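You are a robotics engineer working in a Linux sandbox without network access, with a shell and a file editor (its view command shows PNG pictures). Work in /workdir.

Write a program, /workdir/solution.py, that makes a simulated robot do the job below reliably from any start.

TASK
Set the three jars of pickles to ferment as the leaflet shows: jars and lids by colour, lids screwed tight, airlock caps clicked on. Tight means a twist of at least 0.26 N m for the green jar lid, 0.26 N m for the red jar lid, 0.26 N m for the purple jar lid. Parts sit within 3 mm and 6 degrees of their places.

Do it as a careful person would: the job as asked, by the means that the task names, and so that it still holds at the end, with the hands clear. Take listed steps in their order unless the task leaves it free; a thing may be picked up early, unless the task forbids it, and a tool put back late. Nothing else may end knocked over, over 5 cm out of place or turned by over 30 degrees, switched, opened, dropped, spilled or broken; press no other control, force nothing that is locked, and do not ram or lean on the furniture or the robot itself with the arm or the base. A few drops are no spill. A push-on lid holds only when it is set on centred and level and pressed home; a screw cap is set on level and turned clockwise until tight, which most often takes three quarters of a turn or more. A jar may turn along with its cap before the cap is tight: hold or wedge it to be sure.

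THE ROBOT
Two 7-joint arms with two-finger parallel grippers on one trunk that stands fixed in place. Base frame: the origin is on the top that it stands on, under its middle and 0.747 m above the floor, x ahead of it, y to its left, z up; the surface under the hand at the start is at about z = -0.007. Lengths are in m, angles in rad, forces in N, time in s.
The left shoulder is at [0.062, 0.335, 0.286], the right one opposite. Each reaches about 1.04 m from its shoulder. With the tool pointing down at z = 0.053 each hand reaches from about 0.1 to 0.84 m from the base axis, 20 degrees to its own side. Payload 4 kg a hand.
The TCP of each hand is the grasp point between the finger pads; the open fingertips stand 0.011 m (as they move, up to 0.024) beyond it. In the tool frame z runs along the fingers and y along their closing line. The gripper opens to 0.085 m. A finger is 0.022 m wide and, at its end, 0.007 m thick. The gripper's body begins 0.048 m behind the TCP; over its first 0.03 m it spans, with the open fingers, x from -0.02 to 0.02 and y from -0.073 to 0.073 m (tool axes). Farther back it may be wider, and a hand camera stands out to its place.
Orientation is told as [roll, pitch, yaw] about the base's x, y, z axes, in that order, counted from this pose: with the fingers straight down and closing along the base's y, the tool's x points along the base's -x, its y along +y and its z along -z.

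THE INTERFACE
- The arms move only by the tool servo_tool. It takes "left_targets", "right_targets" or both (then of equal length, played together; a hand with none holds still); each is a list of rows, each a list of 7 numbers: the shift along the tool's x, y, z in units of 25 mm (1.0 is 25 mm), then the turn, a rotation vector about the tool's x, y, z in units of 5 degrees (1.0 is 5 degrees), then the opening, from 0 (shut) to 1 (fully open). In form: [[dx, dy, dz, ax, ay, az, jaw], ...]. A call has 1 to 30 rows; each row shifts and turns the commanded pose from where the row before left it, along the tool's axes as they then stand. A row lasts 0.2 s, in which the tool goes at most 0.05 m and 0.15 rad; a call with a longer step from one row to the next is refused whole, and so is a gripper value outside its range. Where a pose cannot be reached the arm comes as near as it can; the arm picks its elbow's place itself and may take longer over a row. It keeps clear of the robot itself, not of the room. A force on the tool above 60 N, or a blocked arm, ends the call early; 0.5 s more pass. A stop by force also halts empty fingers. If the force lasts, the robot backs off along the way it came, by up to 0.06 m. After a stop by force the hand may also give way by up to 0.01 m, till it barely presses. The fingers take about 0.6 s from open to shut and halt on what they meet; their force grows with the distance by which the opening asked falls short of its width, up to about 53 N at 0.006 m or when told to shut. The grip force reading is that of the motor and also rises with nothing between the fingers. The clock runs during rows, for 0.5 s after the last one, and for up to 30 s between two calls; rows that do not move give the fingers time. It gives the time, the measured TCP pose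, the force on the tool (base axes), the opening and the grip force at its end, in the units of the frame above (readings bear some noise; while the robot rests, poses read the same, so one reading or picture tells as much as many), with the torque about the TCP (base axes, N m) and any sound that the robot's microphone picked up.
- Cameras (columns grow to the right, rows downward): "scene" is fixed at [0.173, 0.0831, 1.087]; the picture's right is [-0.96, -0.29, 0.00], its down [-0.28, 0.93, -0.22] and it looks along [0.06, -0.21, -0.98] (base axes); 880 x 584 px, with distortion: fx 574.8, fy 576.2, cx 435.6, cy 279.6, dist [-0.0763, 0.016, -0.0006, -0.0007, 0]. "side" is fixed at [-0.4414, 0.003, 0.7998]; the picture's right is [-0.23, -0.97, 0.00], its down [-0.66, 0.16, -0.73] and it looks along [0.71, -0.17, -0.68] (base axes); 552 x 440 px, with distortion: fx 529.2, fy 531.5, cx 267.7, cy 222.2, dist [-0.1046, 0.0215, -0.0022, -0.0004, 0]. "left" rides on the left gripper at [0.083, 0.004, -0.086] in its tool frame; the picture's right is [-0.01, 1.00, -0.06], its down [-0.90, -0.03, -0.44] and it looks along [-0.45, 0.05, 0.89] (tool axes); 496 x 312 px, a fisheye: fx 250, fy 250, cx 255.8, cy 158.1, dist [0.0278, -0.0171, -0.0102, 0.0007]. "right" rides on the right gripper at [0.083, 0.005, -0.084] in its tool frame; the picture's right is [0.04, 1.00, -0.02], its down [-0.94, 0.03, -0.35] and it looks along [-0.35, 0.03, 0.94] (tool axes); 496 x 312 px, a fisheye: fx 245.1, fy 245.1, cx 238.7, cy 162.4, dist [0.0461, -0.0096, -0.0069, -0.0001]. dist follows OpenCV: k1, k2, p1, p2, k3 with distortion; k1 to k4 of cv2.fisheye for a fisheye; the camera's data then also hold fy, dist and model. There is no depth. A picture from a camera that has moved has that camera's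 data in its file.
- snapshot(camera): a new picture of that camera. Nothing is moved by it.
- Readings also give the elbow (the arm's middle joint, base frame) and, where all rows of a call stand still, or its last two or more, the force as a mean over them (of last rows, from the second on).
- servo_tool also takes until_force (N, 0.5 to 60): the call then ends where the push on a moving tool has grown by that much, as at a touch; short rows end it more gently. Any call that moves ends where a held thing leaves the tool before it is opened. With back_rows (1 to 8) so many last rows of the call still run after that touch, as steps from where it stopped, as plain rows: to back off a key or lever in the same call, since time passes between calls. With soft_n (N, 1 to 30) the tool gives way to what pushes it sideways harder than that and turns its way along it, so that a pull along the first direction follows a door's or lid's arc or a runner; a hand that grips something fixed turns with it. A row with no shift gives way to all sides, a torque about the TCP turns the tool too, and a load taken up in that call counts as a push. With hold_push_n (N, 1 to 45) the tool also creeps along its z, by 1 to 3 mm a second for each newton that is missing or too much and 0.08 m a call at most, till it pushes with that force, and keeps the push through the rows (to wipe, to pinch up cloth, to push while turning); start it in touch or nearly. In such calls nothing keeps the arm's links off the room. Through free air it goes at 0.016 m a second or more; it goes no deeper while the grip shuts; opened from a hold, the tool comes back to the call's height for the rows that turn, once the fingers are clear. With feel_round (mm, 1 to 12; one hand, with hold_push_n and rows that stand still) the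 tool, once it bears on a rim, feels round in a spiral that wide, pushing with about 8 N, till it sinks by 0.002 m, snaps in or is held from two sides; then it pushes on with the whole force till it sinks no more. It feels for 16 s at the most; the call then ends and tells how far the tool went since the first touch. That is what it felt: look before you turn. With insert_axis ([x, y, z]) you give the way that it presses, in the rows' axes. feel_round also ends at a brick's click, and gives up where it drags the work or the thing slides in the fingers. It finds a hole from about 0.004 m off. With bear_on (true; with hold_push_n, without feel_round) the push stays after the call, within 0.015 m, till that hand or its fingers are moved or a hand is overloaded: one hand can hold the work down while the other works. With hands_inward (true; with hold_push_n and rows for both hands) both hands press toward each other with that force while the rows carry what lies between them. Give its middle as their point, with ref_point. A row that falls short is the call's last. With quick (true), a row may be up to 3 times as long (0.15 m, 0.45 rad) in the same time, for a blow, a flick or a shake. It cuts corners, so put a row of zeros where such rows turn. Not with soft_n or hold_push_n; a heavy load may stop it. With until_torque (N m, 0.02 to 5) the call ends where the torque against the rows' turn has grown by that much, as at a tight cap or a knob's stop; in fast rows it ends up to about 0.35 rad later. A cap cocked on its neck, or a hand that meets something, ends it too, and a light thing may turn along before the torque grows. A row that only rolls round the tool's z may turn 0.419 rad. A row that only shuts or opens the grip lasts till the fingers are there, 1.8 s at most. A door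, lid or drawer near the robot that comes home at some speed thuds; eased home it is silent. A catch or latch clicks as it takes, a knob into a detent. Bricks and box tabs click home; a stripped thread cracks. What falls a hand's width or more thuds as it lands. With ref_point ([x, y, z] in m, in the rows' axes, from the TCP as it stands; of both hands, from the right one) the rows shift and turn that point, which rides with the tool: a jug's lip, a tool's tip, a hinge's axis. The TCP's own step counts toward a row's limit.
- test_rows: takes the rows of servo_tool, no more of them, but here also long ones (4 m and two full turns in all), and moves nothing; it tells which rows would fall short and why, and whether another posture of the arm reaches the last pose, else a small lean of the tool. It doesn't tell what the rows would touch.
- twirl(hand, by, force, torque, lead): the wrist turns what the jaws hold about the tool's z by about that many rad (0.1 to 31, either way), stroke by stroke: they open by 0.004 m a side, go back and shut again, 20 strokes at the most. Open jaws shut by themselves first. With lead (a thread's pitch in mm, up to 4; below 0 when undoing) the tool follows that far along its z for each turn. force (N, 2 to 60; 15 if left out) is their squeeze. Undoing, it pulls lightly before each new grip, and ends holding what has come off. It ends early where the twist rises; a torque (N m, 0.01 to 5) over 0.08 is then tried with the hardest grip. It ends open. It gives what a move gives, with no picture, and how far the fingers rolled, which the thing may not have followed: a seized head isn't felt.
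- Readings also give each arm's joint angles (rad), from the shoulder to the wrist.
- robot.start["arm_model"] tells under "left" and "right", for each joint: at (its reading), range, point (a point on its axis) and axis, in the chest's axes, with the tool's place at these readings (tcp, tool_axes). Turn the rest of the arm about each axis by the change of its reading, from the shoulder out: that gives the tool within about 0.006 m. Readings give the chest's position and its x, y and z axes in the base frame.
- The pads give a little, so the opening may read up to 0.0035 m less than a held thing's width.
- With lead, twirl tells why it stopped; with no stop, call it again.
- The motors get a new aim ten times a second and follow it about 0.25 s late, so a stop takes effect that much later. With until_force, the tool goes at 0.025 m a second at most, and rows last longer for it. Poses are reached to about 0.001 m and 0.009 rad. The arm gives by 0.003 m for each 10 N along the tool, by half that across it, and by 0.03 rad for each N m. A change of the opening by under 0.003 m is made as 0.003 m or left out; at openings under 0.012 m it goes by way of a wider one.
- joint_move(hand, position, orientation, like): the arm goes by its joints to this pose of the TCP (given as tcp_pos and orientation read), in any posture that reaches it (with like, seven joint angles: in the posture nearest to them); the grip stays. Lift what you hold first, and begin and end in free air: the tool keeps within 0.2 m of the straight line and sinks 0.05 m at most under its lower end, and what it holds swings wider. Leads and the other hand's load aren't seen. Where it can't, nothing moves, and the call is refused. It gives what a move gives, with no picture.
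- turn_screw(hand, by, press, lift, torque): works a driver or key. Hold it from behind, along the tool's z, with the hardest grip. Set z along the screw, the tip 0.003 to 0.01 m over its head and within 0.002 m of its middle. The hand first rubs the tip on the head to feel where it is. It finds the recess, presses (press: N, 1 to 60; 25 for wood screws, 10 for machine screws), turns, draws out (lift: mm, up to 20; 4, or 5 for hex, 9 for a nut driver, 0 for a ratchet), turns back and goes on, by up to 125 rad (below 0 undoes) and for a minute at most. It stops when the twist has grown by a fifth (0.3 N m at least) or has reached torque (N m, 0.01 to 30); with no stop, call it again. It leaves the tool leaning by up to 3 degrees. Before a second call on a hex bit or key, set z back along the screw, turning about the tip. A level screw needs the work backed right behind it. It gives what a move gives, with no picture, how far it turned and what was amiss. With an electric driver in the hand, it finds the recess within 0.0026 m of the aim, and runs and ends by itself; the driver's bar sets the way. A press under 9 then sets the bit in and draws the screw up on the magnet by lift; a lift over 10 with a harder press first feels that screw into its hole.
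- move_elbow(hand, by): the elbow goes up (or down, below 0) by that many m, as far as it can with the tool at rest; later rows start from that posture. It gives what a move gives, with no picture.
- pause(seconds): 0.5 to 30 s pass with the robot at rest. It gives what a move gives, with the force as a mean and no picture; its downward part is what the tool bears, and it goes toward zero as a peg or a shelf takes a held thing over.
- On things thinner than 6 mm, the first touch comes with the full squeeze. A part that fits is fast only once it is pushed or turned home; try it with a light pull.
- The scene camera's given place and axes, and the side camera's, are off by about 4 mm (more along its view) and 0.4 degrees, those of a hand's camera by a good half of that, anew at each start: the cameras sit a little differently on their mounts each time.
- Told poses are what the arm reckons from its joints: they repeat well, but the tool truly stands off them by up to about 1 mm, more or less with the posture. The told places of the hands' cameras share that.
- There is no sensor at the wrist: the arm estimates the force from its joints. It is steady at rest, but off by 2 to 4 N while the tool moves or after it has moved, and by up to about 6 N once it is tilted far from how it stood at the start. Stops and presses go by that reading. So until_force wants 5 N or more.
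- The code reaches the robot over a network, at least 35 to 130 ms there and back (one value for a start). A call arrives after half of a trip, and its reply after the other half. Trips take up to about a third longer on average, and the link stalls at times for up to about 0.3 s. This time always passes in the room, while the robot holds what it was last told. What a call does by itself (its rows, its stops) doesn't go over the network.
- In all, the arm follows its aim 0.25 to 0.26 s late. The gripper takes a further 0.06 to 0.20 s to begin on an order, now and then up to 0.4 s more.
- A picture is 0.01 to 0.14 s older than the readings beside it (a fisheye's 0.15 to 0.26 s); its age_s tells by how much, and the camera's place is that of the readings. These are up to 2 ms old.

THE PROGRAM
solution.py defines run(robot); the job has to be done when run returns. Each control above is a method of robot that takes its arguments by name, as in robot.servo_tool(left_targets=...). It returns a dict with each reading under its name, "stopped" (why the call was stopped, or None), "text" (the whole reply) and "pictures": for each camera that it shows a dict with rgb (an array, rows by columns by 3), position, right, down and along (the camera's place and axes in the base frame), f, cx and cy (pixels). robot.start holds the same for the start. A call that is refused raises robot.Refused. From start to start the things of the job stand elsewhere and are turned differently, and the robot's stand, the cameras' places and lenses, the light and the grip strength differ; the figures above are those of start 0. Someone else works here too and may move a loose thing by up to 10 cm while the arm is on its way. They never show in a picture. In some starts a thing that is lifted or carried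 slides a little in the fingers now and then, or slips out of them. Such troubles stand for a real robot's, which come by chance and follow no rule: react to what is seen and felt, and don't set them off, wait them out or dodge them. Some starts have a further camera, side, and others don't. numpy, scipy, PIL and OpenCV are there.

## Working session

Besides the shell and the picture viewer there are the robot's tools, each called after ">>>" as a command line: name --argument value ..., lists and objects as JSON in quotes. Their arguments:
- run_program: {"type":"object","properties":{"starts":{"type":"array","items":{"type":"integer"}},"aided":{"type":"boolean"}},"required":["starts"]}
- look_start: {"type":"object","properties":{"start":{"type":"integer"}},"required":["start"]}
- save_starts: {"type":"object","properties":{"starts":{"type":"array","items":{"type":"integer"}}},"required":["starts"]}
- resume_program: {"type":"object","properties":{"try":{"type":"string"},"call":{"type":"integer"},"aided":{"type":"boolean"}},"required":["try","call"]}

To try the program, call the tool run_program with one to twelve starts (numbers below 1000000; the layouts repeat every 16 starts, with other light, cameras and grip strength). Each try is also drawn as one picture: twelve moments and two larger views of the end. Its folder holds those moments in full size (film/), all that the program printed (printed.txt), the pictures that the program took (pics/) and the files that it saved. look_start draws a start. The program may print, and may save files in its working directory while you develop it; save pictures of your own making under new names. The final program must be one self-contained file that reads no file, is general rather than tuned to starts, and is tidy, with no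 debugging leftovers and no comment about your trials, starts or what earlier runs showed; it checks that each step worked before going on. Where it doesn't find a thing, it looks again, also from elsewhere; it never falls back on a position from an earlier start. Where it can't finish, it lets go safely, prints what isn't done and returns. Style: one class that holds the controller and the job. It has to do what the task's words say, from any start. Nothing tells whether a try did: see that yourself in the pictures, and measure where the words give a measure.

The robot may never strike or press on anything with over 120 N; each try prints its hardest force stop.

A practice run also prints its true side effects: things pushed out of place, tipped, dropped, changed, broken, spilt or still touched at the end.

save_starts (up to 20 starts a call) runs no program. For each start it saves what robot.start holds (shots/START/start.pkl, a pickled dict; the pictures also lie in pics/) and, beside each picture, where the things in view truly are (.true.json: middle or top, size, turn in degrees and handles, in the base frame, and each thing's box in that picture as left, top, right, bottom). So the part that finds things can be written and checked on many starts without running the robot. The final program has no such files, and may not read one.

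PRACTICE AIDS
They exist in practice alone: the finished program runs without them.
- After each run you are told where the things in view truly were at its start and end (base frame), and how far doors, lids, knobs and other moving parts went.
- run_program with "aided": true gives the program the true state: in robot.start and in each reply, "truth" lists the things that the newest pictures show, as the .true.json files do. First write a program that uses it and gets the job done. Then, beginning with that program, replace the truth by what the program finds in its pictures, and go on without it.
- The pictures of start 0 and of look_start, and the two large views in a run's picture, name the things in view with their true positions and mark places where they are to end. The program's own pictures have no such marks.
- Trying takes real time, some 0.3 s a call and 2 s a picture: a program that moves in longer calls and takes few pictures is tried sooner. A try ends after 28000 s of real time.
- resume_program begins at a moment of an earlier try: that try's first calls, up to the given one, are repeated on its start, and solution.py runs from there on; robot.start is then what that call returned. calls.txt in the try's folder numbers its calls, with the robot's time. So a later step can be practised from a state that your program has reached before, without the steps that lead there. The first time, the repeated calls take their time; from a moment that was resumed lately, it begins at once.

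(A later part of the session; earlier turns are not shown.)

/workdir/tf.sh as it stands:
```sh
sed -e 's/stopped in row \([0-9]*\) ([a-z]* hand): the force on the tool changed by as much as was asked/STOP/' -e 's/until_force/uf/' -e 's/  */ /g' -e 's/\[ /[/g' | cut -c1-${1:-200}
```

```bash
cd /workdir && cat src/e_arm.py; sed -n 276,286p src/g_job.py; cat dv.py; cat ed.py mk.sh build.sh
```

```text
# ---------------------------------------------------------------- arms

def arm_model(start, hand):
    model, chest, origin = start["arm_model"][hand], np.array(start["chest axes"]), np.array(start["chest position"])
    arm = Record(at=np.array(model["at"]), limits=np.array(model["range"]), points=origin + model["point"] @ chest,
                 axes=unit(model["axis"] @ chest), p=origin + model["tcp"] @ chest,
                 R=turn(rotvec((model["tool_axes"] @ chest).T)))
    straight = forward(arm, np.zeros(7))
    return changed(arm, shoulder=np.r_[straight.points[0, :2], straight.points[1, 2]], straight=straight.R,
                   links=np.diff(np.r_[straight.points[1::2, 2], straight.p[2]]), signs=np.sign(straight.axes.sum(1)))


def forward(arm, joints):
    """The tool's pose and the joints' points and axes at any array of postures."""
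    R, shift = np.eye(3), np.zeros(joints.shape[:-1] + (3,))
    points, axes = [], []
    for i in range(7):
        points.append(R @ arm.points[i] + shift)
        R = R @ about(arm.axes[i], joints[..., i] - arm.at[i])
        shift = points[i] - R @ arm.points[i]
        axes.append(R @ arm.axes[i])
    return Record(p=R @ arm.p + shift, R=R @ arm.R, points=np.stack(points, -2), axes=np.stack(axes, -2))


def postures(arm, p, R):
    """Elbow-up joint angles for rows of tool poses, and how far each stays from the arm's limits."""
    upper, fore, hand = arm.links
    wrist = p - hand * R[:, :, 2] - arm.shoulder
    toward = unit(wrist)
    span = np.clip(length(wrist), upper - fore + 0.01, upper + fore - 1e-4)[:, None]
    ahead = (upper ** 2 - fore ** 2 + span ** 2) / (2 * span)
    elbow = ahead * toward + np.sqrt(upper ** 2 - ahead ** 2) * unit(Z - toward * toward[:, 2:])
    swing = heading(wrist)
    lean, slope = (np.arctan2((v[:, :2] * unit(wrist[:, :2])).sum(1), v[:, 2]) for v in (elbow, span * toward - elbow))
    slope = lean + (slope - lean) % (2 * np.pi)
    rest = flipped(about(Z, swing) @ about(Y, slope)) @ R @ arm.straight.T
    side = np.where(rest[:, 0, 2] < 0, -1, 1)
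    roll = np.arctan2(side * rest[:, 1, 2], side * rest[:, 0, 2] + 0.005)
    bend = side * np.arccos(np.clip(rest[:, 2, 2], -1, 1))
    spin = heading((flipped(about(Z, roll) @ about(Y, bend)) @ rest)[:, :, 0])
    joints = arm.signs * np.c_[swing, lean, 0 * lean, slope - lean, roll, bend, spin]
    room = np.minimum(joints - arm.limits[:, 0], arm.limits[:, 1] - joints).min(1)
    return joints, np.minimum(room, 0.3 * (slope - lean))


def fingertip(opening):
    """How far the fingertips stand beyond the TCP."""
    return np.interp(opening / MM, [0, 20, 35, 61, 75, 85], [24, 23.9, 22.7, 18.7, 14.8, 11]) * MM


def hand_balls(opening):
    """Balls (x, y, z, radius in tool axes) that fill the fingers, the gripper and its camera."""
    half, tip = opening / 2 / MM, fingertip(opening) / MM
    balls = [(0, 0, z, 48) for z in range(-95, -320, -43)]
    balls += [(87, 0, -100, 33), (58, 0, -120, 28), (-42, 0, -100, 27), (52, 28, -150, 27), (52, -28, -150, 27)]
    for side, across in itertools.product((-1, 1), (-1, 0, 1)):
        for back, radius in ((3.3, 3.6), (9, 4.2), (15, 5.5), (23, 7), (33, 8), (43, 9)):
            balls.append((across * (11.5 - radius), side * (half + radius), tip - back, radius))
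        if across:
            balls += [(5 * across, side * (half + 17), tip - 55, 16), (5 * across, side * (0.8 * half + 23), tip - 72, 17),
                      (5 * across, side * (0.5 * half + 33), -78, 17)]
    return np.array(balls) * MM


def arm_balls(arm, joints, tool_balls):
    """Centres and radii of the balls that fill an arm, for rows of postures."""
    at = forward(arm, joints)
    wrist, elbow = at.points[:, 5:6], at.points[:, 3:4]
    share = np.linspace(0.15, 1, 6)[:, None]
    centres = [at.p[:, None] + tool_balls[:, :3] @ flipped(at.R), wrist + share * (elbow - wrist),
               elbow + 0.55 * share[1::2] * (arm.shoulder - elbow)]
    return np.concatenate(centres, 1), np.r_[tool_balls[:, 3], np.full(9, 0.06)]


# ---------------------------------------------------------------- solids
# A solid is a box with rounded upright edges: half length, half width, rounding, foot and top (mm).

def column(radius, low, high):
    return radius, radius, radius, low, high


BODIES = {
    "crate": [(CRATE.length, CRATE.width, 0, 0, CRATE.top), (CRATE.length + 24, 12, 0, 0, 6)],
    "stand": [(STAND.length, STAND.width, 0, 0, STAND.top)],
    "jar": [(JAR.half, JAR.half, JAR.corner, 0, JAR.shoulder), column(JAR.radius, JAR.shoulder, JAR.top)],
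    "press": [column(PRESS.radius, 0, PRESS.disc), column(PRESS.tab, 0, PRESS.top)],
    "lid": [column(LID.radius + 1, 0, LID.skirt), column(LID.grommet, 0, LID.top)],
    "airlock": [column(AIRLOCK.radius, AIRLOCK.stem, AIRLOCK.top), column(AIRLOCK.stem_radius, 0, AIRLOCK.stem)],
    "cap": [column(CAP.radius, 0, CAP.top)],
}


def solid(centre, half, R=np.eye(3), rounding=0.0):
    return Record(p=np.array(centre, float), R=R, half=np.array(half, float), rounding=rounding)


def rod(a, b, radius):
    along = unit(np.subtract(b, a))
    across = unit(np.cross(np.eye(3)[np.abs(along).argmin()], along))
    return solid(np.add(a, b) / 2, (radius, radius, length(np.subtract(b, a)) / 2),
                 np.c_[across, np.cross(along, across), along], radius)


def padded(solids, margin):
    return [changed(body, half=body.half + margin, rounding=body.rounding + margin) for body in solids]


def trunk_solids(arms):
    return [rod(-0.02 * Z, 0.07 * Z, 0.047), solid((-0.018, 0, 0.1), (0.093, 0.026, 0.032)),
            rod((0, 0, 0.12), (-0.14, 0, 0.7), 0.024), rod((-0.14, 0, 0.62), (-0.14, 0, 0.78), 0.09),
            *(rod(arm.shoulder * (X + Y), arm.shoulder + 0.05 * Z, 0.052) for arm in arms)]


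def arm_solids(arm, joints):
    at = forward(arm, joints)
    elbow, wrist = at.points[3], at.points[5]
    links = ((arm.shoulder, elbow), (elbow, wrist), (wrist, at.p - 0.1 * at.R[:, 2]))
    return [*(rod(a + 0.05 * unit(a - b), b + 0.05 * unit(b - a), 0.06) for a, b in links),
            solid(at.p - 0.04 * at.R[:, 2], (0.02, 0.075, 0.064), at.R),
            solid(at.p + at.R @ [0.07, 0, -0.12], (0.045, 0.047, 0.047), at.R)]


def solids_of(thing):
    size = thing.scale * MM
    if thing.kind == "leaflet":
        s = LEAFLET
        return [solid(placed(thing, (0, s.lean / 2, s.top / 2)), size * np.array([s.length + 8, 4, np.hypot(s.lean, s.top) / 2 + 8]),
                      thing.R @ about(X, -np.arctan2(s.lean, s.top))),
                solid(placed(thing, (0, 0.7 * s.depth, s.top / 4)), size * np.array([s.length + 8, 0.3 * s.depth, s.top / 4]), thing.R)]
    return [solid(placed(thing, (0, 0, (low + high) / 2)), size * np.array([x, y, (high - low) / 2]), thing.R, size * r)
            for x, y, r, low, high in BODIES[thing.kind]]


def all_solids(things):
    return [body for thing in things for body in solids_of(thing)]


def skin(body, count=12):
    """Points round the foot and the top of a solid."""
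    ring = circle(1.0, 0.0, count)[:, :3] @ about(Z, np.pi / count)
    ring = ring * body.rounding + np.sign(ring.round(6)) * (body.half - body.rounding)
    return body.p + np.vstack([ring - body.half * Z, ring + body.half * Z]) @ body.R.T


def distance(points, solids):
    """How far each point is from the nearest solid."""
    flat = points.reshape(-1, 3)
    nearest = np.full(len(flat), np.inf)
    for body in solids:
        x, y, z = np.abs(body.R.T @ (flat - body.p).T) - (body.half - body.rounding * (X + Y))[:, None]
        side = np.where((x > 0) & (y > 0), np.sqrt(x * x + y * y), np.maximum(x, y)) - body.rounding
        nearest = np.minimum(nearest, np.where((side > 0) & (z > 0), np.sqrt(side * side + z * z), np.maximum(side, z)))
    return nearest.reshape(points.shape[:-1])


def clearance(arm, joints, tool_balls, solids):
    centres, radii = arm_balls(arm, joints, tool_balls)
    return (distance(centres, solids) - radii).min(-1)
    def spot_options(self, hand, load, but=()):
        """The same for the freest spots of the table, with the load standing or lying as it did before."""
        spots = self.crate.p + grid(ticks(0.36, 0.03), np.arange(-0.27, 0.15, 0.03), [0.0]) @ self.crate.R.T
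        free = np.minimum(distance(spots + 0.01 * Z, self.obstacles(hand, but)), 0.1)
        ease = free - 0.3 * np.maximum(abs(length((spots - hand.arm.shoulder)[:, :2]) - 0.5) - 0.1, 0)
        spot, yaw = grid(np.argsort(-ease)[:24], np.arange(0, 360, 30)).T
        rise = 0.0 if load.stance[2, 2] > 0.9 else width_of(load) / 2
        costs, p, R = self.set_down_costs(hand, load, spots[spot] + rise * Z, about(Z, np.radians(yaw)) @ load.stance,
                                          but, HOVER)
        return np.where(free[spot] > 0.055, costs + 20 * (0.1 - ease[spot]), np.inf), p, R

from sol import *
import pickle,glob,time,sys,json,os
from mont import mont
np.set_printoptions(precision=3,suppress=True,linewidth=170)
def Rof(o): return Rotation.from_euler('xyz',o).as_matrix()@TOOL_DOWN
def oldlog(path):
    out=[]
    for tag,cam,r,last in pickle.load(open(path,'rb')):
        v=make_view(r['pictures'][cam]);v.rgb=r['pictures'][cam]['rgb'];v.truth=r.get('truth');v.cam=cam;v.tag=tag
        if cam in('left','right'): v.tool_R=Rof(last[cam+'_orientation']);v.tool_p=np.array(last[cam+'_tcp_pos']);v.w=last[cam+'_grip_width']
        out.append(v)
    return out
def draw(v,things,half=60,zoom=3,centre=None,whole=False):
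    if not isinstance(things,(list,tuple)): things=[things]
    im=cv2.resize(np.ascontiguousarray((v.rgb[...,::-1]*(0.6+0.4*v.free[...,None])).astype(np.uint8)),None,fx=zoom,fy=zoom,interpolation=cv2.INTER_CUBIC)
    for t in things[::-1]:
        px=project(v,placed(t,outline(t,v)[:,:3]))
        for q in px: cv2.circle(im,tuple(int(x) for x in np.round((np.clip(q,-999,3000)+.5)*zoom-.5)),1,(0,0,255),-1)
    if whole: return im
    c=px.mean(0) if centre is None else project(v,centre)
    return cv2.getRectSubPix(im,(int(2*half*zoom),)*2,tuple(float(x) for x in np.round(np.clip(c,0,v.rgb.shape[1::-1])*zoom)))
KIND={'cucumber pickle jar':('jar','green'),'pepper pickle jar':('jar','red'),'cabbage pickle jar':('jar','purple'),'pickle press':('press',None),'airlock':('airlock',None),'airlock cap':('cap',None),'green jar lid':('lid','green'),'red jar lid':('lid','red'),'purple jar lid':('lid','purple'),'airlock stand':('stand',None)}
def true_things(T,scale):
    out=[]
    for t in T or []:
        if t['name'] in KIND:
            k,c=KIND[t['name']];H=dict(jar=JAR,press=PRESS,airlock=AIRLOCK,cap=CAP,lid=LID,stand=STAND)[k].top*scale*MM
            out.append(Record(kind=k,colour=c,p=np.array(t['centre'])-Z*H/2,R=about(Z,np.radians(t['yaw'])),scale=scale,tilt=t['tilt'],raw=t))
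    return out
def start_views(i):
    st=pickle.load(open(f'shots/{i}/start.pkl','rb'));A={h:arm_model(st,h) for h in('left','right')};V={}
    for c,pic in st['pictures'].items():
        v=make_view(pic);v.rgb=pic['rgb']
        v=masked(v,trunk_solids(A.values()))
        for h in A:
            if h==c: b=hand_balls(st[h+'_grip_width']);b=b[b[:,3]<.02];hide_balls(v,st[h+'_tcp_pos']+b[:,:3]@Rof(st[h+'_orientation']).T,b[:,3])
            else: v=masked(v,arm_solids(A[h],np.array(st[h+'_joint angles'])))
        V[c]=v
    return st,V
def load(run):
    V,EV=pickle.load(open(f'/workdir/runs/{run}/log.pkl','rb'));return V,EV
def getview(V,i,free=None,p=None,R=None):
    e=V[i];rgb=cv2.imdecode(e['png'],1);v=Record(**e['view']);v.rgb=rgb;v.cam=e['cam'];v.tag=e['tag'];v.truth=e['truth']
    v.tone=np.log(cv2.GaussianBlur(rgb.astype(np.float32),(0,0),.7)+14)@TO_TONE
    v.free=np.unpackbits(e['free'] if free is None else free)[:rgb.shape[0]*rgb.shape[1]].reshape(rgb.shape[:2]).astype(np.float32)
    if p is not None: v.p,v.R=p,R
    return v
def surveys(run):
    V,EV=load(run)
    return [Record(views=[getview(V,i,None,p,R) for i,p,R in e[1]],crate=e[2],leaflet=e[3],stacks=e[4],run=run) for e in EV if e[0]=='detect']
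def survey_truth(S):
    out=[]
    for v in S.views[::-1]:
        for t in true_things(v.truth,S.crate.scale):
            if all(o.kind!=t.kind or length(o.p-t.p)>.015 for o in out): out.append(t)
    return out
def sub(f,a,b,n=1):
    f='/workdir/src/'+f+'.py' if '.' not in f else f
    s=open(f).read();assert s.count(a)>=1 and (n==0 or s.count(a)==n),(f,s.count(a),a);open(f,'w').write(s.replace(a,b))
def cut(f,a,b,new):
    f='/workdir/src/'+f+'.py' if '.' not in f else f
    s=open(f).read();i=s.index(a);j=s.index(b,i+1) if b else len(s);open(f,'w').write(s[:i]+new+s[j:])
cd /workdir; sh build.sh; (cat sol.py; echo "TRUTH=$1"; cat dev.py $2) > solution.py; python3 -c "import solution"
cd /workdir; cat src/[a-z]_*.py > sol.py
```

```bash
cd /workdir && grep -n '!!\|PICK' runs/011_start33/trace.txt | cut -c1-150
```

```text
122:PICK jar green [173.9 -32.8  -2.2] right [180.   0.] cost0.1 direct
186:!! green jar, jar: it does not go in
285:PICK jar green [ 425.  -489.4   -1.9] right [90.  0.] cost0.4 direct
325:PICK jar red [373.3 223.7  -2.4] right [180.   0.] cost0.1 direct
358:PICK jar purple [ 66.2 193.2  -2.3] right [180.  -5.] cost0.6 direct
391:PICK press None [ 377.9 -366.7   -1.7] right [0. 0.] cost0.1 direct
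424:!! green jar, press: it does not sit in its place
506:PICK press None [ 364.8 -270.9   -1.8] left [0. 0.] cost0.1 direct
567:!! green jar, press: it does not go in
579:!! no route (0.018, np.float64(0.13261245433244453))
657:PICK press None [361.3 145.8  -1.9] right [0. 0.] cost0.1 direct
717:!! green jar, press: it does not go in
721:!! freeing the hand: the arm was stopped on its way
738:!! no route (0.018, np.float64(0.13261245433244453))
739:!! no route (0.008, np.float64(0.06261245433244453))
815:PICK press None [ 260.3 -110.9   -1.5] left [0. 0.] cost0.2 direct
824:!! green jar, press: the fingers did not close on it
829:!! no route (0.018, np.float64(0.13261245433244453))
830:!! no route (0.008, np.float64(0.06261245433244453))
831:!! no route (-0.001, np.float64(0.06261245433244453))
832:!! looking round: there is no free way for the arm
919:PICK press None [ 437.3 -456.    -2.2] right [180.   0.] cost0.1 direct
982:!! green jar, press: it does not go in
1076:PICK press None [211.3 -77.2  -1.4] left [0. 0.] cost0.2 direct
1109:!! red jar, press: it does not sit in its place
1191:PICK press None [154.6  98.6  -2.2] right [180.   0.] cost0.2 direct
1254:!! red jar, press: it does not go in
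1263:!! freeing the hand: something is in the hand's way
1271:!! freeing the hand: something is in the hand's way
1279:!! freeing the hand: something is in the hand's way
1280:!! Traceback (most recent call last):
```

```bash
cd /workdir && sed -n '122,186p' runs/011_start33/trace.txt | sh tf.sh 190; echo ......; sed -n '285,324p' runs/011_start33/trace.txt | sh tf.sh 190 | grep -v servo
```

```text
PICK jar green [173.9 -32.8 -2.2] right [180. 0.] cost0.1 direct
 112 t212.4 servo r [707.7 -247. 240.4] F [-0.7 -1. 2.1] w66.9
 113 t215.8 joint r [520. -134.1 220.4] F [-0.6 -0.4 0.2] w67.2 dq0.02
 114 t218.3 joint r [211.3 -43.4 140.6] F [-0.9 -0.1 1.6] w67.2 dq0.02
 117 t220.7 servo r [174.1 -32.5 140.2] F [-0.2 -1.1 0.2] w67.2
 measure 51 [29, 30] jar [173.2 -32.2 49.3] tilt[0. 0.] yaw-22.9 sc0.931 su0.58 se0.89 | err[-0.8 0.8 0.3] tilt0 yaw-61.0 moved [-0.7 0.6 0.1]
 120 t223.1 servo r [173.4 -32. 130.5] F [-1.3 -1.4 0.8] w66.9
 121 t224.8 servo r [173.2 -31.8 104.6] F [-0.6 -0.2 1.1] w66.9 uf=7
 122 t226.7 servo r [173.1 -32.2 105.3] F [-0.8 -0.5 2.1] w47.7
 measure_held 52 [31] jar [173.5 -32.2 49.4] tilt[-0.1 0.1] yaw-22.5 sc0.933 su0.54 se0.66 | err[-0.5 0.8 0.4] tilt0 yaw-61.0 moved [0.1 0.1 -0. ]
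 LOAD jar [173.4 -32.3 49.3] tilt[-0.2 0.1] yaw-22.9 sc0.931 su0.58 se0.89 | err[-0.6 0.7 0.3] tilt0 yaw-61.0
 125 t228.8 servo r [173.2 -32.4 109.9] F [-0.4 0. -1.7] w47.7
 126 t229.8 servo r [173. -33. 146.9] F [-0.2 1.1 -1.1] w47.7
 measure_held 53 [32] jar [173.3 -32.7 89.8] tilt[0.2 -0.2] yaw-22.5 sc0.933 su0.52 se0.63 | err[-0.7 0.3 -0.2] tilt0 yaw-61.0 moved [-0.6 0.2 -0.7]
 LOAD jar [173.6 -32.7 90.5] tilt[-0.2 0.1] yaw-22.9 sc0.931 su0.58 se0.89 | err[-0.4 0.3 0.5] tilt0 yaw-61.0
 129 t232.5 joint r [192.4 -32.2 187.1] F [-1. -0.8 -1.2] w47.7 dq0.01
 130 t234.3 joint r [224.5 66.2 172.7] F [0.1 -1.4 -0.8] w47.7 dq0.01
 measure_held 54 [33] jar [224.9 66.1 116.8] tilt[-0. 0.] yaw-42.6 sc0.933 su0.62 se0.80 | err[-0.1 0.1 -0.2] tilt0 yaw-81.0 moved [0.5 -0.4 -0.2]
 LOAD jar [224.4 66.3 116.9] tilt[0.2 -0.2] yaw-43.0 sc0.931 su0.58 se0.89 | err[-0.6 0.3 -0.1] tilt0 yaw-81.0
 measure 55 [33] crate [347.2 -47.5 13. ] tilt[0. 0.] yaw-42.9 sc0.931 su1.00 se0.23 moved [0.3 -0.8 0. ]
 133 t236.9 servo r [277.1 17.2 173.1] F [-0.8 0.3 -1.1] w47.7
 134 t237.9 servo r [277.4 17.1 147.8] F [-0.1 -1. -0.6] w47.7
 measure_held 56 [34] jar [277.8 17. 91.7] tilt[-0. 0.1] yaw-42.5 sc0.933 su0.60 se0.80 | err[-0.2 -0. 0.7] tilt0 yaw-81.0 moved [0.1 -0.1 -0.3]
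 LOAD jar [277.5 17. 91.9] tilt[0. 0.] yaw-42.9 sc0.931 su0.58 se0.89 | err[-0.5 0. 0.9] tilt0 yaw-81.0
 137 t240.2 servo r [277.5 17.3 141. ] F [-0.4 -0.6 -0.5] w47.7
 138 t241.9 servo r [277.5 17.8 135.8] F [-0.9 -1. 0.4] w47.7 uf=8 STOP
 139 t243.2 servo r [277.5 17.8 135.8] F [-0.7 -1. 1.1] w47.7 uf=8 STOP
 short 22.8 insert
 140 t260.4 servo r [282.6 16. 135.4] F [-1.6 -0.7 8.2] w46.8 hold_push_n=10 feel_round=5 the right tool went since the first touch: [0.0048, -0.0016, -0.0003]
 141 t261.8 servo r [283.1 15.9 135.1] F [1.2 0. 2.1] w46.8 uf=8 STOP
 short 22.1 insert
 142 t263.6 servo r [282.8 16. 195.1] F [-0.7 1. -0.5] w46.8
 143 t265.1 joint r [224.8 65.8 172.6] F [-0.3 -1.1 -0.8] w46.8 dq0.01
 measure_held 57 [35] jar [224.8 65.6 116.4] tilt[0.1 -0.4] yaw-42.6 sc0.933 su0.59 se0.78 | err[-2.2 1.6 -0.6] tilt1 yaw-87.0 moved [-0.8 0.6 -0.3]
 LOAD jar [225.4 65.3 116.7] tilt[-0.1 0.1] yaw-42.9 sc0.931 su0.58 se0.89 | err[-1.6 1.3 -0.3] tilt1 yaw-87.0
 measure 58 [35] crate [347. -47.5 13. ] tilt[0. 0.] yaw-42.9 sc0.931 su1.00 se0.24 moved [-0.2 -0. 0. ]
 146 t267.6 servo r [276.8 17.2 172.4] F [-0.7 0.7 -1.2] w46.8
 147 t268.6 servo r [277.3 17. 147.6] F [0.2 -0.8 -0.3] w46.8
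 measure_held 59 [36] jar [277.2 17.1 91. ] tilt[0.1 -0.3] yaw-42.6 sc0.933 su0.59 se0.78 | err[-1.8 1.1 -1. ] tilt1 yaw-87.0 moved [-0.8 0.6 -0.8]
 LOAD jar [277.6 16.9 91.7] tilt[-0.2 0.2] yaw-42.9 sc0.931 su0.58 se0.89 | err[-1.4 0.9 -0.3] tilt1 yaw-87.0
 150 t271.0 servo r [277.5 16.9 140.7] F [-0.7 -0.7 -0.5] w46.8
 151 t272.7 servo r [277.1 17.4 135.5] F [-0.2 1. -0.8] w46.8 uf=8 STOP
 152 t274.0 servo r [277.6 17.9 135.4] F [-1.1 -0.8 -1.6] w46.8 uf=8 STOP
 short 22.4 insert
 153 t291.2 servo r [273.5 12.7 135.1] F [-0.4 0.1 6.7] w46.8 hold_push_n=10 feel_round=5 the right tool went since the first touch: [-0.0047, -0.0052, -0.0002]
 154 t292.5 servo r [273.3 12.3 135.1] F [0.6 -0.4 1.5] w46.8 uf=8 STOP
 short 22.1 insert
 155 t294.3 servo r [272.5 11. 195.2] F [-0.3 -0.1 0. ] w46.8
 156 t295.7 joint r [224.9 65.5 172.6] F [0.8 -1. -0.9] w46.8 dq0.01
 measure_held 60 [37] jar [224.4 66.2 116.9] tilt[0.4 -0.7] yaw-42.3 sc0.933 su0.59 se0.78 | err[-1.6 1.2 -1.1] tilt1 yaw-87.0 moved [-1.2 1. -0.2]
 LOAD jar [224.9 65.7 117.1] tilt[-0.2 -0. ] yaw-42.7 sc0.931 su0.58 se0.89 | err[-1.1 0.7 -0.9] tilt1 yaw-87.0
 measure 61 [37] crate [346.9 -47.4 13. ] tilt[0. 0.] yaw-42.9 sc0.931 su1.00 se0.23 moved [-0.1 0.1 -0. ]
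 159 t298.3 servo r [276.8 17.1 173. ] F [-0.5 1.1 -1.8] w46.8
 160 t299.3 servo r [277.1 17.5 147.5] F [1.2 -0.9 0.2] w46.8
 measure_held 62 [38] jar [277.7 16.9 92.5] tilt[-0.3 -0.1] yaw-42.3 sc0.933 su0.56 se0.78 | err[-0.3 -0.1 0.5] tilt1 yaw-87.0 moved [0.3 -0.4 0.5]
 LOAD jar [277.4 17.4 91.9] tilt[-0.2 0. ] yaw-42.7 sc0.931 su0.58 se0.89 | err[-0.6 0.4 -0.1] tilt1 yaw-87.0
 163 t301.6 servo r [277.1 17.6 140.9] F [-0.4 -1.1 0.3] w46.8
 164 t303.4 servo r [277.6 17.9 135.5] F [-0.3 0.1 -1.1] w46.8 uf=8 STOP
 165 t304.7 servo r [277.6 17.6 135.3] F [-0.1 -0.1 -0.6] w46.8 uf=8 STOP
 short 22.3 insert
 166 t321.1 servo r [281.6 12.1 136.8] F [0.7 0.3 5.5] w46.8 hold_push_n=10 feel_round=5 the right tool went since the first touch: [0.0037, -0.0065, 0.0018]
 167 t322.4 servo r [281. 11.8 136.2] F [0.1 -0.3 0.2] w46.8 uf=8 STOP
 short 23.2 insert
 168 t324.2 servo r [281. 10.8 196.8] F [0.3 -0.9 -1. ] w46.8
!! green jar, jar: it does not go in
......
PICK jar green [425. -489.4 -1.9] right [90. 0.] cost0.4 direct
 236 t436.9 joint l [308.5 243.6 323.9] F [0.5 1. 0.9] w84.9 dq0.00
 237 t439.4 joint l [136.5 352.8 415.9] F [-2. 1.7 3. ] w84.9 dq0.03
 239 t443.3 joint r [327. -439.4 324.5] F [-0.9 -0.5 1.4] w66.0 dq0.04
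 240 t445.5 joint r [441.2 -525.4 140.9] F [-1.1 0.6 2.7] w66.3 dq0.04
 measure 110 [56, 57] jar [425.1 -489.4 49.7] tilt[0. 0.] yaw22.7 sc0.931 su0.93 se1.00 moved [0.1 -0. 0.1]
 measure_held 111 [58] jar [425.2 -489.2 49.6] tilt[-0.2 -0.1] yaw22.7 sc0.929 su0.90 se0.80 moved [0. 0.4 0. ]
 LOAD jar [425.1 -489.5 49.7] tilt[-0.3 0. ] yaw22.8 sc0.931 su0.93 se1.00
 measure_held 112 [59] jar [425.3 -489.1 90.7] tilt[-0.2 -0.2] yaw22.7 sc0.929 su0.91 se0.80 moved [-0. -0.1 -0.1]
 LOAD jar [425.3 -489.3 90.9] tilt[-0.3 0. ] yaw22.8 sc0.931 su0.93 se1.00
 255 t461.2 joint r [409.7 -328.3 219.6] F [0.4 -2. -0.7] w48.3 dq0.05
 256 t463.4 joint r [358.3 -155.4 195.6] F [0.1 -0.9 -1.9] w48.3 dq0.00
 257 t465.5 joint r [228.4 -33. 172.4] F [0.3 -0.7 0.3] w48.3 dq0.03
 measure_held 113 [60] jar [228.6 -33.3 116.8] tilt[-0.3 -0. ] yaw137.0 sc0.929 su0.78 se0.81 | err[-0.4 0.7 0.8] tilt0 yaw47.0 moved [0.4 0.4 0.3]
 LOAD jar [228.8 -33.4 116.6] tilt[-0.1 0.1] yaw137.1 sc0.931 su0.93 se1.00 | err[-0.2 0.6 0.6] tilt0 yaw47.0
 measure 114 [60] crate [347. -47.1 13. ] tilt[0. 0.] yaw-42.8 sc0.931 su0.95 se0.90 moved [0.1 0.3 -0. ]
 measure_held 115 [61] jar [277.4 16.9 91.9] tilt[-0. -0.1] yaw137.0 sc0.929 su0.78 se0.80 | err[0.4 -0.1 0.9] tilt0 yaw47.0 moved [0.5 0.3 0.3]
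 LOAD jar [277.3 17. 91.7] tilt[-0. 0.2] yaw137.1 sc0.931 su0.93 se1.00 | err[0.3 -0. 0.7] tilt0 yaw47.0
 short 21.9 insert
 short 1.9 insert
 271 t485.6 joint r [240.5 -17.3 163. ] F [-0.2 0.3 1.7] w62.4 dq0.04
 measure 116 [62] jar [277.6 17.9 56.9] tilt[0. 0.] yaw-42.8 sc0.931 su1.00 se1.00 | err[0.6 0.9 -0.1] tilt0 yaw45.0 moved [0.3 0.4 -0. ]
 INSPECT jar [0.3 0.4 0. ]
```

```bash
cd /workdir && sed -n '305,324p' runs/011_start33/trace.txt | sh tf.sh 190 ; echo; for n in 28 29 30 31 33 36 37 38 40 42; do echo "== $n"; grep -h 'PICK\|short.*insert\|feel_round\|!!\|SLID' runs/011_start$n/trace.txt | sed -e 's/PICK \([a-z]*\) .*\(left\|right\).*\(direct\|DETOUR\)/\n\1 \2 \3:/' -e 's/ *short \(.*\) insert/\1/' -e 's/.*feel_round.*touch: \(\[[^]]*\]\).*/FEEL\1/' -e 's/ *\(SLID [^]]*\][^]]*\]\).*/\1/' -e 's/  */ /g' | tr '\n' ' ' | sed -e 's/  \([a-z]* \(left\|right\)\)/\n\1/g' | grep 'FEEL\|SLID\|!!' | cut -c1-400; done
```

```text
 measure_held 113 [60] jar [228.6 -33.3 116.8] tilt[-0.3 -0. ] yaw137.0 sc0.929 su0.78 se0.81 | err[-0.4 0.7 0.8] tilt0 yaw47.0 moved [0.4 0.4 0.3]
 LOAD jar [228.8 -33.4 116.6] tilt[-0.1 0.1] yaw137.1 sc0.931 su0.93 se1.00 | err[-0.2 0.6 0.6] tilt0 yaw47.0
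 measure 114 [60] crate [347. -47.1 13. ] tilt[0. 0.] yaw-42.8 sc0.931 su0.95 se0.90 moved [0.1 0.3 -0. ]
 260 t468.0 servo r [277.1 17.1 172.4] F [-2. -1. -0.6] w48.3
 261 t469.1 servo r [277.2 17.4 147.7] F [-1.4 -1.3 -1. ] w48.3
 measure_held 115 [61] jar [277.4 16.9 91.9] tilt[-0. -0.1] yaw137.0 sc0.929 su0.78 se0.80 | err[0.4 -0.1 0.9] tilt0 yaw47.0 moved [0.5 0.3 0.3]
 LOAD jar [277.3 17. 91.7] tilt[-0. 0.2] yaw137.1 sc0.931 su0.93 se1.00 | err[0.3 -0. 0.7] tilt0 yaw47.0
 264 t471.4 servo r [277.6 17.6 140.3] F [-0.7 -0.4 -0.5] w48.3
 265 t473.1 servo r [277. 17.8 135. ] F [-0.8 -0.4 -1.1] w48.0 uf=8 STOP
 266 t474.4 servo r [277. 17.9 134.8] F [-0.7 -0.9 0.4] w48.0 uf=8 STOP
 short 21.9 insert
 267 t480.7 servo r [278. 18.2 115. ] F [-1.7 -0.2 -0.5] w48.0 hold_push_n=10 feel_round=5 the right tool went since the first touch: [0.0007, 0.0006, -0.0199] stopped in row 3 (right hand):
 268 t481.9 servo r [277.9 18.3 114.8] F [-1.4 -1.1 3.7] w48.0 uf=8 STOP
 short 1.9 insert
 269 t483.1 servo r [277.9 18.4 114.8] F [-0.7 -0.5 0.7] w62.4
 270 t484.4 servo r [278.1 17.3 150.7] F [-0.6 -0.8 0.5] w62.4
 271 t485.6 joint r [240.5 -17.3 163. ] F [-0.2 0.3 1.7] w62.4 dq0.04
 measure 116 [62] jar [277.6 17.9 56.9] tilt[0. 0.] yaw-42.8 sc0.931 su1.00 se1.00 | err[0.6 0.9 -0.1] tilt0 yaw45.0 moved [0.3 0.4 -0. ]
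 274 t488.0 servo r [277.9 17. 162.5] F [-0.7 -0.7 0.3] w62.4
 INSPECT jar [0.3 0.4 0. ]

== 28
cap right direct: SLID [-0.7 0. 1.5] [ 0. 0.6 -0. ] 1.0
cap right direct: SLID [-0.9 0.2 1.7] [ 0. 0.9 -0. ] 5.2 0.6 18
cap right direct: SLID [ 0.8 0. -1.3] [ 0. -0.5 0. ] SLID [ 0.5 -0.2 -2. ] [ 0. -0.8 0. ] 5.0 5.0 18 4.9 4.9 18 5.2 5.1 18 !! purple jar, cap: it does not go in SLID [-0.8 0.2 2.2] [0. 1. 0.]
cap right direct: SLID [-2. 0.3 1.9] [ 0. 1. -0.] 5.6 5.4 18 5.5 5.0 18 SLID [ 0.5 0. -1.4] [ 0. -1.4 -0. ] 6.2 FEEL[0.0014, -0.0014, -0.0042] 2.0 
== 29
 jar right direct: !! green jar, jar: it is not where it was
jar right direct: SLID [ 0.2 -0.1 1.4] [-0.1 1. 0. ] 20.2 FEEL[-0.0026, -0.0014, 0.0001] 20.8 20.5 18 SLID [-1.3 0. -1.1] [ 0. -0.9 -0. ] 21.7 FEEL[-0.0008, -0.0026, -0.0017] 19.7 19.7 18 21.6 FEEL[0.0007, 0.0, 0.0002] 21.8 !! green jar, jar: it does not go in
lid left direct: 7.8 FEEL[-0.0008, 0.0015, -0.0079] -0.3
cap right direct: SLID [-1.5 -0.5 2.1] [-0. 1.5 0. ] 5.4 5.3 18 5.5 5.5 18 5.0 5.0 18 !! green jar, cap: it does not go in
cap right direct: SLID [-1.3 0.2 1.6] [ 0. 0.6 -0. ] 5.1 5.0 18 4.7 4.7 18 0.5
cap right direct: 6.7 FEEL[-0.0005, 0.0, -0.0057] 0.8 
== 30
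!! no route (0.018, np.float64(0.13)) !! no route (0.018, np.float64(0.13)) !! no route (0.018, np.float64(0.12908189471527345))
press left direct: SLID [ 0.8 0.5 -1.2] [0. 0.4 0. ] 12.1 1.5 18
lid right direct: !! no route (0.018, np.float64(0.12955355282736647)) -0.5
cap left direct: SLID [-0.5 0.1 1.7] [ 0. 0.7 -0. ] 0.2
== 31
jar right direct: !! red jar, jar: it is not where it was
press left direct: SLID [ 0.3 0.1 -0.8] [-0. -2. 0.] 0.7
cap left direct: SLID [-0.9 -0.4 1.2] [-0. 0.2 0. ] 1.4
cap left direct: SLID [-0.8 0. 1.4] [ 0. 0.7 -0. ] 1.1
cap left direct: SLID [-1. 0.1 1.3] [0. 0.1 0. ] 5.2 0.8 18 
== 33
 jar right direct: 22.8 FEEL[0.0048, -0.0016, -0.0003] 22.1 22.4 FEEL[-0.0047, -0.0052, -0.0002] 22.1 22.3 FEEL[0.0037, -0.0065, 0.0018] 23.2 !! green jar, jar: it does not go in SLID [-0.6 0. -2.6] [-0. -1.5 0. ]
jar right direct: 21.9 FEEL[0.0007, 0.0006, -0.0199] 1.9
jar right direct: SLID [-0.3 -0. 1.7] [ 0. 0.1 -0.1] -0.6
press right direct: 0.6 !! green jar, press: it does not sit in its place
press left direct: 12.1 12.2 18 12.0 11.7 18 11.9 12.1 18 !! green jar, press: it does not go in !! no route (0.018, np.float64(0.13261245433244453))
press right direct: 12.2 12.2 18 12.2 12.0 18 12.3 12.2 18 !! green jar, press: it does not go in !! freeing the hand: the arm was stopped on its way !! no route (0.018, np.float64(0.13261245433244453)) !! no route (0.008, np.float64(0.06261245433244453))
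press left direct: !! green jar, press: the fingers did not close on it !! no route (0.018, np.float64(0.13261245433244453)) !! no route (0.008, np.float64(0.06261245433244453)) !! no route (-0.001, np.float64(0.06261245433244453)) !! looking round: there is no free way for the arm
press right direct: 12.1 12.0 18 12.0 11.8 18 14.0 13.9 18 !! green jar, press: it does not go in
press left direct: 0.6 !! red jar, press: it does not sit in its place
press right direct: 33.5 FEEL[0.0012, -0.0053, -0.0016] 31.6 SLID [1. 0.2 1.2] [0. 0.1 0. ] 31.7 FEEL[-0.0061, -0.0013, 0.0006] 32.1 31.7 FEEL[-0.0049, 0.0026, 0.001] 32.8 !! red jar, press: it does not go in SLID [-0.2 -0.1 2.7] [-0. 1.6 0. ] !! freeing the hand: something is in the hand's way !! freeing the hand: something is in the hand's way !! freeing the hand: something is in the hand's way 
== 36
airlock right direct: SLID [-0.3 0. 2.4] [0.1 2.1 0. ] SLID [ 0.5 -0. -0.9] [-0. -1.7 -0. ] -0.5
cap right direct: 7.1 FEEL[-0.0007, -0.0005, -0.0061] 0.9
cap right direct: SLID [-1.4 -0. 2. ] [-0. 0.3 -0. ] -0.2 
== 37
jar left direct: SLID [-0.7 0.2 3.6] [ 0.2 -0.4 0.1] -0.0
press left direct: !! red jar, press: the hand was stopped on its way
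press right direct: -0.4 !! purple jar, press: it was not found
airlock right direct: 11.3 FEEL[-0.0001, 0.0002, -0.0103] 1.3
airlock right direct: SLID [-0.8 -0. 1.7] [-0.1 0.3 -0. ] 9.6 -0.9 18
airlock right direct: SLID [-2.3 -0.1 2.2] [-0.1 0.3 -0. ] -1.8
== 38
airlock right direct: SLID [-0.6 0.1 1.8] [-0. 1.4 -0. ] -0.4
cap right direct: SLID [-1.1 -0.1 1. ] [-0. 0.5 0. ] 5.6 5.7 18 5.5 5.5 18 4.9 0.1 18
== 40
airlock right direct: SLID [-0. -0.1 0.9] [-0. 1.2 0. ] -0.6
cap right direct: SLID [-1.3 0.1 1.1] [ 0. 0.6 -0. ] 0.8
cap right direct: SLID [-1. 0.1 1.3] [ 0. 0.4 -0. ] 0.7
== 42
jar left direct: SLID [ 0.7 -0. 3.2] [-0. 0.1 -0. ] 0.0
airlock right direct: 10.9 FEEL[-0.0003, -0.0003, -0.0101] 0.9
airlock right direct: 11.1 FEEL[-0.0004, -0.0001, -0.0102] 1.1
cap right direct: SLID [-1.6 0. 1.2] [ 0. 0.1 -0. ] 5.6 5.0 18 5.2 5.2 18 4.9 0.2 18
cap right direct: SLID [-1. 0.1 1.2] [-0. 0.7 0. ] 5.7 5.8 18 5.3 -0.1 18
```

```bash
cd /workdir && awk '/PICK cap/{c++} c>=1' runs/011_start29/trace.txt | sh tf.sh 175 | grep -v 'joint\|measure [0-9]* \[[0-9]*, [0-9]*, \|found' | head -75
```

```text
PICK cap None [640. -369.4 -3.4] right [225. 0.] cost0.1 direct
 760 t1284.7 servo r [411. -113.5 200.8] F [-0.8 0.7 -1.2] w50.9
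 765 t1293.0 servo r [640. -369.3 90.1] F [-0.5 -0.1 -1.4] w50.9
 measure 245 [163, 164] cap [640.1 -369. 2. ] tilt[0. 0.] yaw-41.1 sc0.941 su0.86 se1.00 | err[0.1 -1. -0. ] tilt0 yaw-22.0 moved [0.1 0.4 0.1]
 768 t1295.0 servo r [639.9 -368.6 81.1] F [0.1 0.1 -0.5] w50.9
 769 t1298.0 servo r [639.9 -368.6 21.1] F [-0.7 0.8 -0.3] w50.9 uf=7
 770 t1299.4 servo r [639.9 -368.7 21.3] F [-1.2 0.4 0.3] w33.6
 measure_held 246 [165] cap [639.7 -369.4 2. ] tilt[-0. 0.2] yaw-41.3 sc0.936 su0.86 se0.67 | err[-0.3 -0.4 -0. ] tilt0 yaw-23.0 moved [-0.3 -0.7 0. ]
 LOAD cap [640. -368.8 2. ] tilt[-0. 0.2] yaw-41.3 sc0.941 su0.86 se1.00 | err[0. 0.2 -0. ] tilt0 yaw-23.0
 773 t1301.4 servo r [639.3 -368.6 28.4] F [-0.3 1.2 -0.5] w33.6
 774 t1302.8 servo r [639.4 -368.8 97.4] F [-1.6 0.3 0.2] w33.6
 measure_held 247 [166] cap [638.4 -369.4 77.1] tilt[-0.6 0.2] yaw-41.3 sc0.936 su0.87 se0.67 | err[-1.6 -1.4 -0.9] tilt0 yaw-23.0 moved [-0.8 0.2 -0.6]
 LOAD cap [639.6 -368.9 77.7] tilt[-0. 0.2] yaw-41.3 sc0.941 su0.86 se1.00 | err[-0.4 -0.9 -0.3] tilt0 yaw-23.0
 measure_held 248 [167] cap [270.3 -57.9 217.1] tilt[-0. -1.6] yaw48.7 sc0.936 su0.96 se0.69 | err[0.3 -1.9 -1.9] tilt0 yaw67.0 moved [-0.4 -1.5 -2.1]
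 SLID [-1.5 -0.5 2.1] [-0. 1.5 0. ] cap [269.7 -57.6 217.1] tilt[-0. -1.6] yaw48.7 sc0.941 su0.86 se1.00 | err[-0.3 -1.6 -1.9] tilt0 yaw67.0
 measure 249 [167] airlock [265.9 12.8 134.7] tilt[0. 0.] yaw-41.0 sc0.941 su1.00 se1.00 | err[-0.1 -0.2 -1.3] tilt0 yaw-125.0 moved [-0.5 -0.1 -0. ]
 781 t1311.4 servo r [265.5 15.2 238.4] F [-0.7 -0.8 0.1] w33.6
 782 t1312.6 servo r [266.7 14.2 199.6] F [-1.2 1.4 0.6] w33.6
 measure_held 250 [168] cap [266.8 11.7 178. ] tilt[0.2 -0.5] yaw49.0 sc0.936 su0.97 se0.67 | err[0.8 -2.3 -3. ] tilt1 yaw68.0 moved [-0.2 -0.2 -0.6]
 LOAD cap [266.3 12.2 178.7] tilt[0.2 -0.2] yaw49.0 sc0.941 su0.86 se1.00 | err[0.3 -1.8 -2.3] tilt1 yaw68.0
 785 t1314.7 servo r [266.5 14.5 192.9] F [-1.2 1.5 -0.9] w33.6
 786 t1316.5 servo r [266.7 14.7 185.7] F [-2.1 0.7 -0.1] w33.6 uf=8 STOP
 787 t1317.8 servo r [266.6 14.7 185.7] F [-2. 0.6 -0.3] w33.6 uf=8 STOP
 short 5.4 insert
 788 t1319.4 servo r [266.6 14.8 185.6] F [-2.4 1. 0.3] w33.6 uf=18 STOP
 short 5.3 insert 18
 789 t1321.2 servo r [265.9 15.3 245.8] F [-1.2 0.5 0.6] w33.6
 measure_held 251 [169] cap [269.8 -56.8 218.2] tilt[0.1 0.1] yaw49.0 sc0.936 su1.00 se0.69 | err[-0.2 -2.8 -2.8] tilt2 yaw68.0 moved [-0.2 -0.6 -0.5]
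 LOAD cap [269.3 -55.9 218.7] tilt[0.1 -0.1] yaw49.0 sc0.941 su0.86 se1.00 | err[-0.7 -1.9 -2.3] tilt2 yaw68.0
 measure 252 [169] airlock [266.1 12.9 134.7] tilt[0. 0.] yaw-41.0 sc0.941 su1.00 se1.00 | err[0.1 -0.1 -1.3] tilt0 yaw-125.0 moved [0.2 0.1 -0. ]
 793 t1324.9 servo r [266.4 15.5 240. ] F [-2.1 0.4 -1.6] w33.6
 794 t1326.1 servo r [266.6 14.9 199.6] F [-1.3 1.4 0.6] w33.6
 measure_held 253 [170] cap [266.6 12. 178.2] tilt[-0. -0.4] yaw49.0 sc0.936 su0.93 se0.69 | err[0.6 -3. -2.8] tilt2 yaw68.0 moved [-0.3 -0.5 -0.4]
 LOAD cap [266.3 12.9 178.6] tilt[-0. -0.1] yaw49.0 sc0.941 su0.86 se1.00 | err[0.3 -2.1 -2.4] tilt2 yaw68.0
 797 t1328.3 servo r [266.5 14.9 192.6] F [-1.3 2. 0.7] w33.6
 798 t1330.1 servo r [266.6 15.1 185.9] F [-1. 1.2 2. ] w33.6 uf=8 STOP
 799 t1331.4 servo r [266.7 15.1 185.8] F [-0.9 1.8 1.7] w33.6 uf=8 STOP
 short 5.5 insert
 800 t1333.0 servo r [266.7 15. 185.8] F [-0.4 0.8 2.3] w33.6 uf=18 STOP
 short 5.5 insert 18
 801 t1334.8 servo r [266.6 15.1 245.7] F [-1.5 0. -0.1] w33.6
 measure_held 254 [171] cap [270.3 -56.7 219. ] tilt[-0. -0.] yaw49.0 sc0.936 su1.00 se0.69 | err[0.3 -2.7 -2. ] tilt2 yaw67.0 moved [-0.2 -0.7 -0.5]
 LOAD cap [269.9 -55.6 219.6] tilt[-0. -0.1] yaw49.0 sc0.941 su0.86 se1.00 | err[-0.1 -1.6 -1.4] tilt2 yaw67.0
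 measure 255 [171] airlock [266.2 12.7 134.7] tilt[0. 0.] yaw-41.0 sc0.941 su1.00 se1.00 | err[0.2 -0.3 -1.3] tilt0 yaw-125.0 moved [0.1 -0.2 -0. ]
 805 t1338.5 servo r [266.2 14.5 239.9] F [-0.9 0.4 0.2] w33.6
 806 t1339.7 servo r [266.5 14.6 199.6] F [-1.7 1. 0.7] w33.6
 measure_held 256 [172] cap [267. 11.4 178.1] tilt[-0. -0.2] yaw49.0 sc0.936 su0.97 se0.69 | err[1. -3.6 -2.9] tilt2 yaw67.0 moved [-0.1 -0.7 -0.4]
 LOAD cap [266.4 12.4 178.6] tilt[-0. -0.1] yaw49.0 sc0.941 su0.86 se1.00 | err[0.4 -2.6 -2.4] tilt2 yaw67.0
 809 t1341.9 servo r [266.7 14.6 192.4] F [-0.6 0.9 0.8] w33.6
 810 t1343.8 servo r [266.6 14.7 185.3] F [-0.7 0.8 1. ] w33.6 uf=8 STOP
 811 t1345.1 servo r [266.5 14.6 185.3] F [-0.7 1.2 1. ] w33.6 uf=8 STOP
 short 5.0 insert
 812 t1346.7 servo r [266.6 14.7 185.3] F [-1.1 0.7 1.3] w33.6 uf=18 STOP
 short 5.0 insert 18
 813 t1348.5 servo r [266.4 15. 245.7] F [-1.4 1.1 -0.4] w33.6
!! green jar, cap: it does not go in
 814 t1350.3 servo r [266.5 15.8 295.1] F [-1.4 0.1 -2.1] w33.6
 measure_held 257 [173] cap [449.6 -424.6 80.9] tilt[-0.4 -0.2] yaw168.7 sc0.936 su0.99 se0.72 | err[1.6 1.4 -2.1] tilt2 yaw-173.0 moved [-0. -0.1 -0.5]
 LOAD cap [449.7 -425.2 81.5] tilt[-0. 0.1] yaw168.7 sc0.941 su0.86 se1.00 | err[1.7 0.8 -1.5] tilt2 yaw-173.0
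 820 t1366.1 servo r [446.8 -426.5 34.5] F [-1.3 0.8 0.4] w33.6 uf=7
 821 t1368.5 servo r [447.5 -426.7 21.6] F [-1.9 0.7 1.4] w33.6 uf=8 STOP
 short -1.2 put_down
 822 t1369.7 servo r [447.5 -426.7 21.6] F [-1.9 1. 0.9] w48.0
 823 t1371.3 servo r [445.3 -427.8 91.2] F [-1.5 0.8 0.1] w48.0
 824 t1372.2 servo r [444.6 -428.6 116.1] F [-2.7 0.9 -2.1] w48.0
 825 t1373.6 servo r [444.6 -428.6 115.8] F [-2.6 1. -2.1] w84.8
 854 t1410.0 servo l [137. 352.2 416.1] F [0.9 -0.3 1.2] w84.0
 measure 259 [187, 186] jar [552.2 194.3 48.2] tilt[0. 0.] yaw48.4 sc0.941 su0.16 se0.19 | err[214.2 244.3 -7.8] tilt0 yaw-134.0 moved [3.4 -3.6 -0. ]
 measure 260 [181, 180] jar [884.4 -51.1 48.2] tilt[0. 0.] yaw-10.7 sc0.941 su0.28 se0.24 | err[473.4 61.9 -7.8] tilt0 yaw46.0 moved [3.7 -0.5 0. ]
 measure 261 [184, 185] jar [101.4 517.7 48.2] tilt[0. 0.] yaw67.1 sc0.941 su0.10 se0.94 | err[-164.6 504.7 -7.8] tilt0 yaw-134.0 moved [-2.2 -4. -0. ]
 measure 263 [184, 185] jar [91.9 595.4 48.2] tilt[0. 0.] yaw-11.4 sc0.941 su0.24 se0.74 | err[-174.1 582.4 -7.8] tilt0 yaw-134.0 moved [-5.2 1.1 -0. ]
 measure 270 [184, 185] jar [286.1 487.2 48.2] tilt[0. 0.] yaw117.6 sc0.941 su0.09 se0.62 | err[20.1 474.2 -7.8] tilt0 yaw-134.0 moved [-5.1 2.7 -0. ]
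 measure 275 [179, 178] cap [447.5 -427.8 1.5] tilt[0. 0.] yaw-41.0 sc0.941 su0.99 se1.00 | err[0.5 -0.8 -0.5] tilt0 yaw-173.0 moved [-0.5 -0.6 0. ]
 measure 292 [183, 174] airlock [-45.4 361.6 22.7] tilt[0. 0.] yaw-41.0 sc0.941 su0.17 se1.00 | err[-311.4 348.6 -113.3] tilt0 yaw-125.0 moved [-2.1 2.3 -0. ]
 measure 293 [186] airlock [529. 244.8 22.7] tilt[0. 0.] yaw-41.0 sc0.941 su0.25 se1.00 | err[263. 231.8 -113.3] tilt0 yaw-125.0 moved [-3.9 -2.6 -0. ]
```

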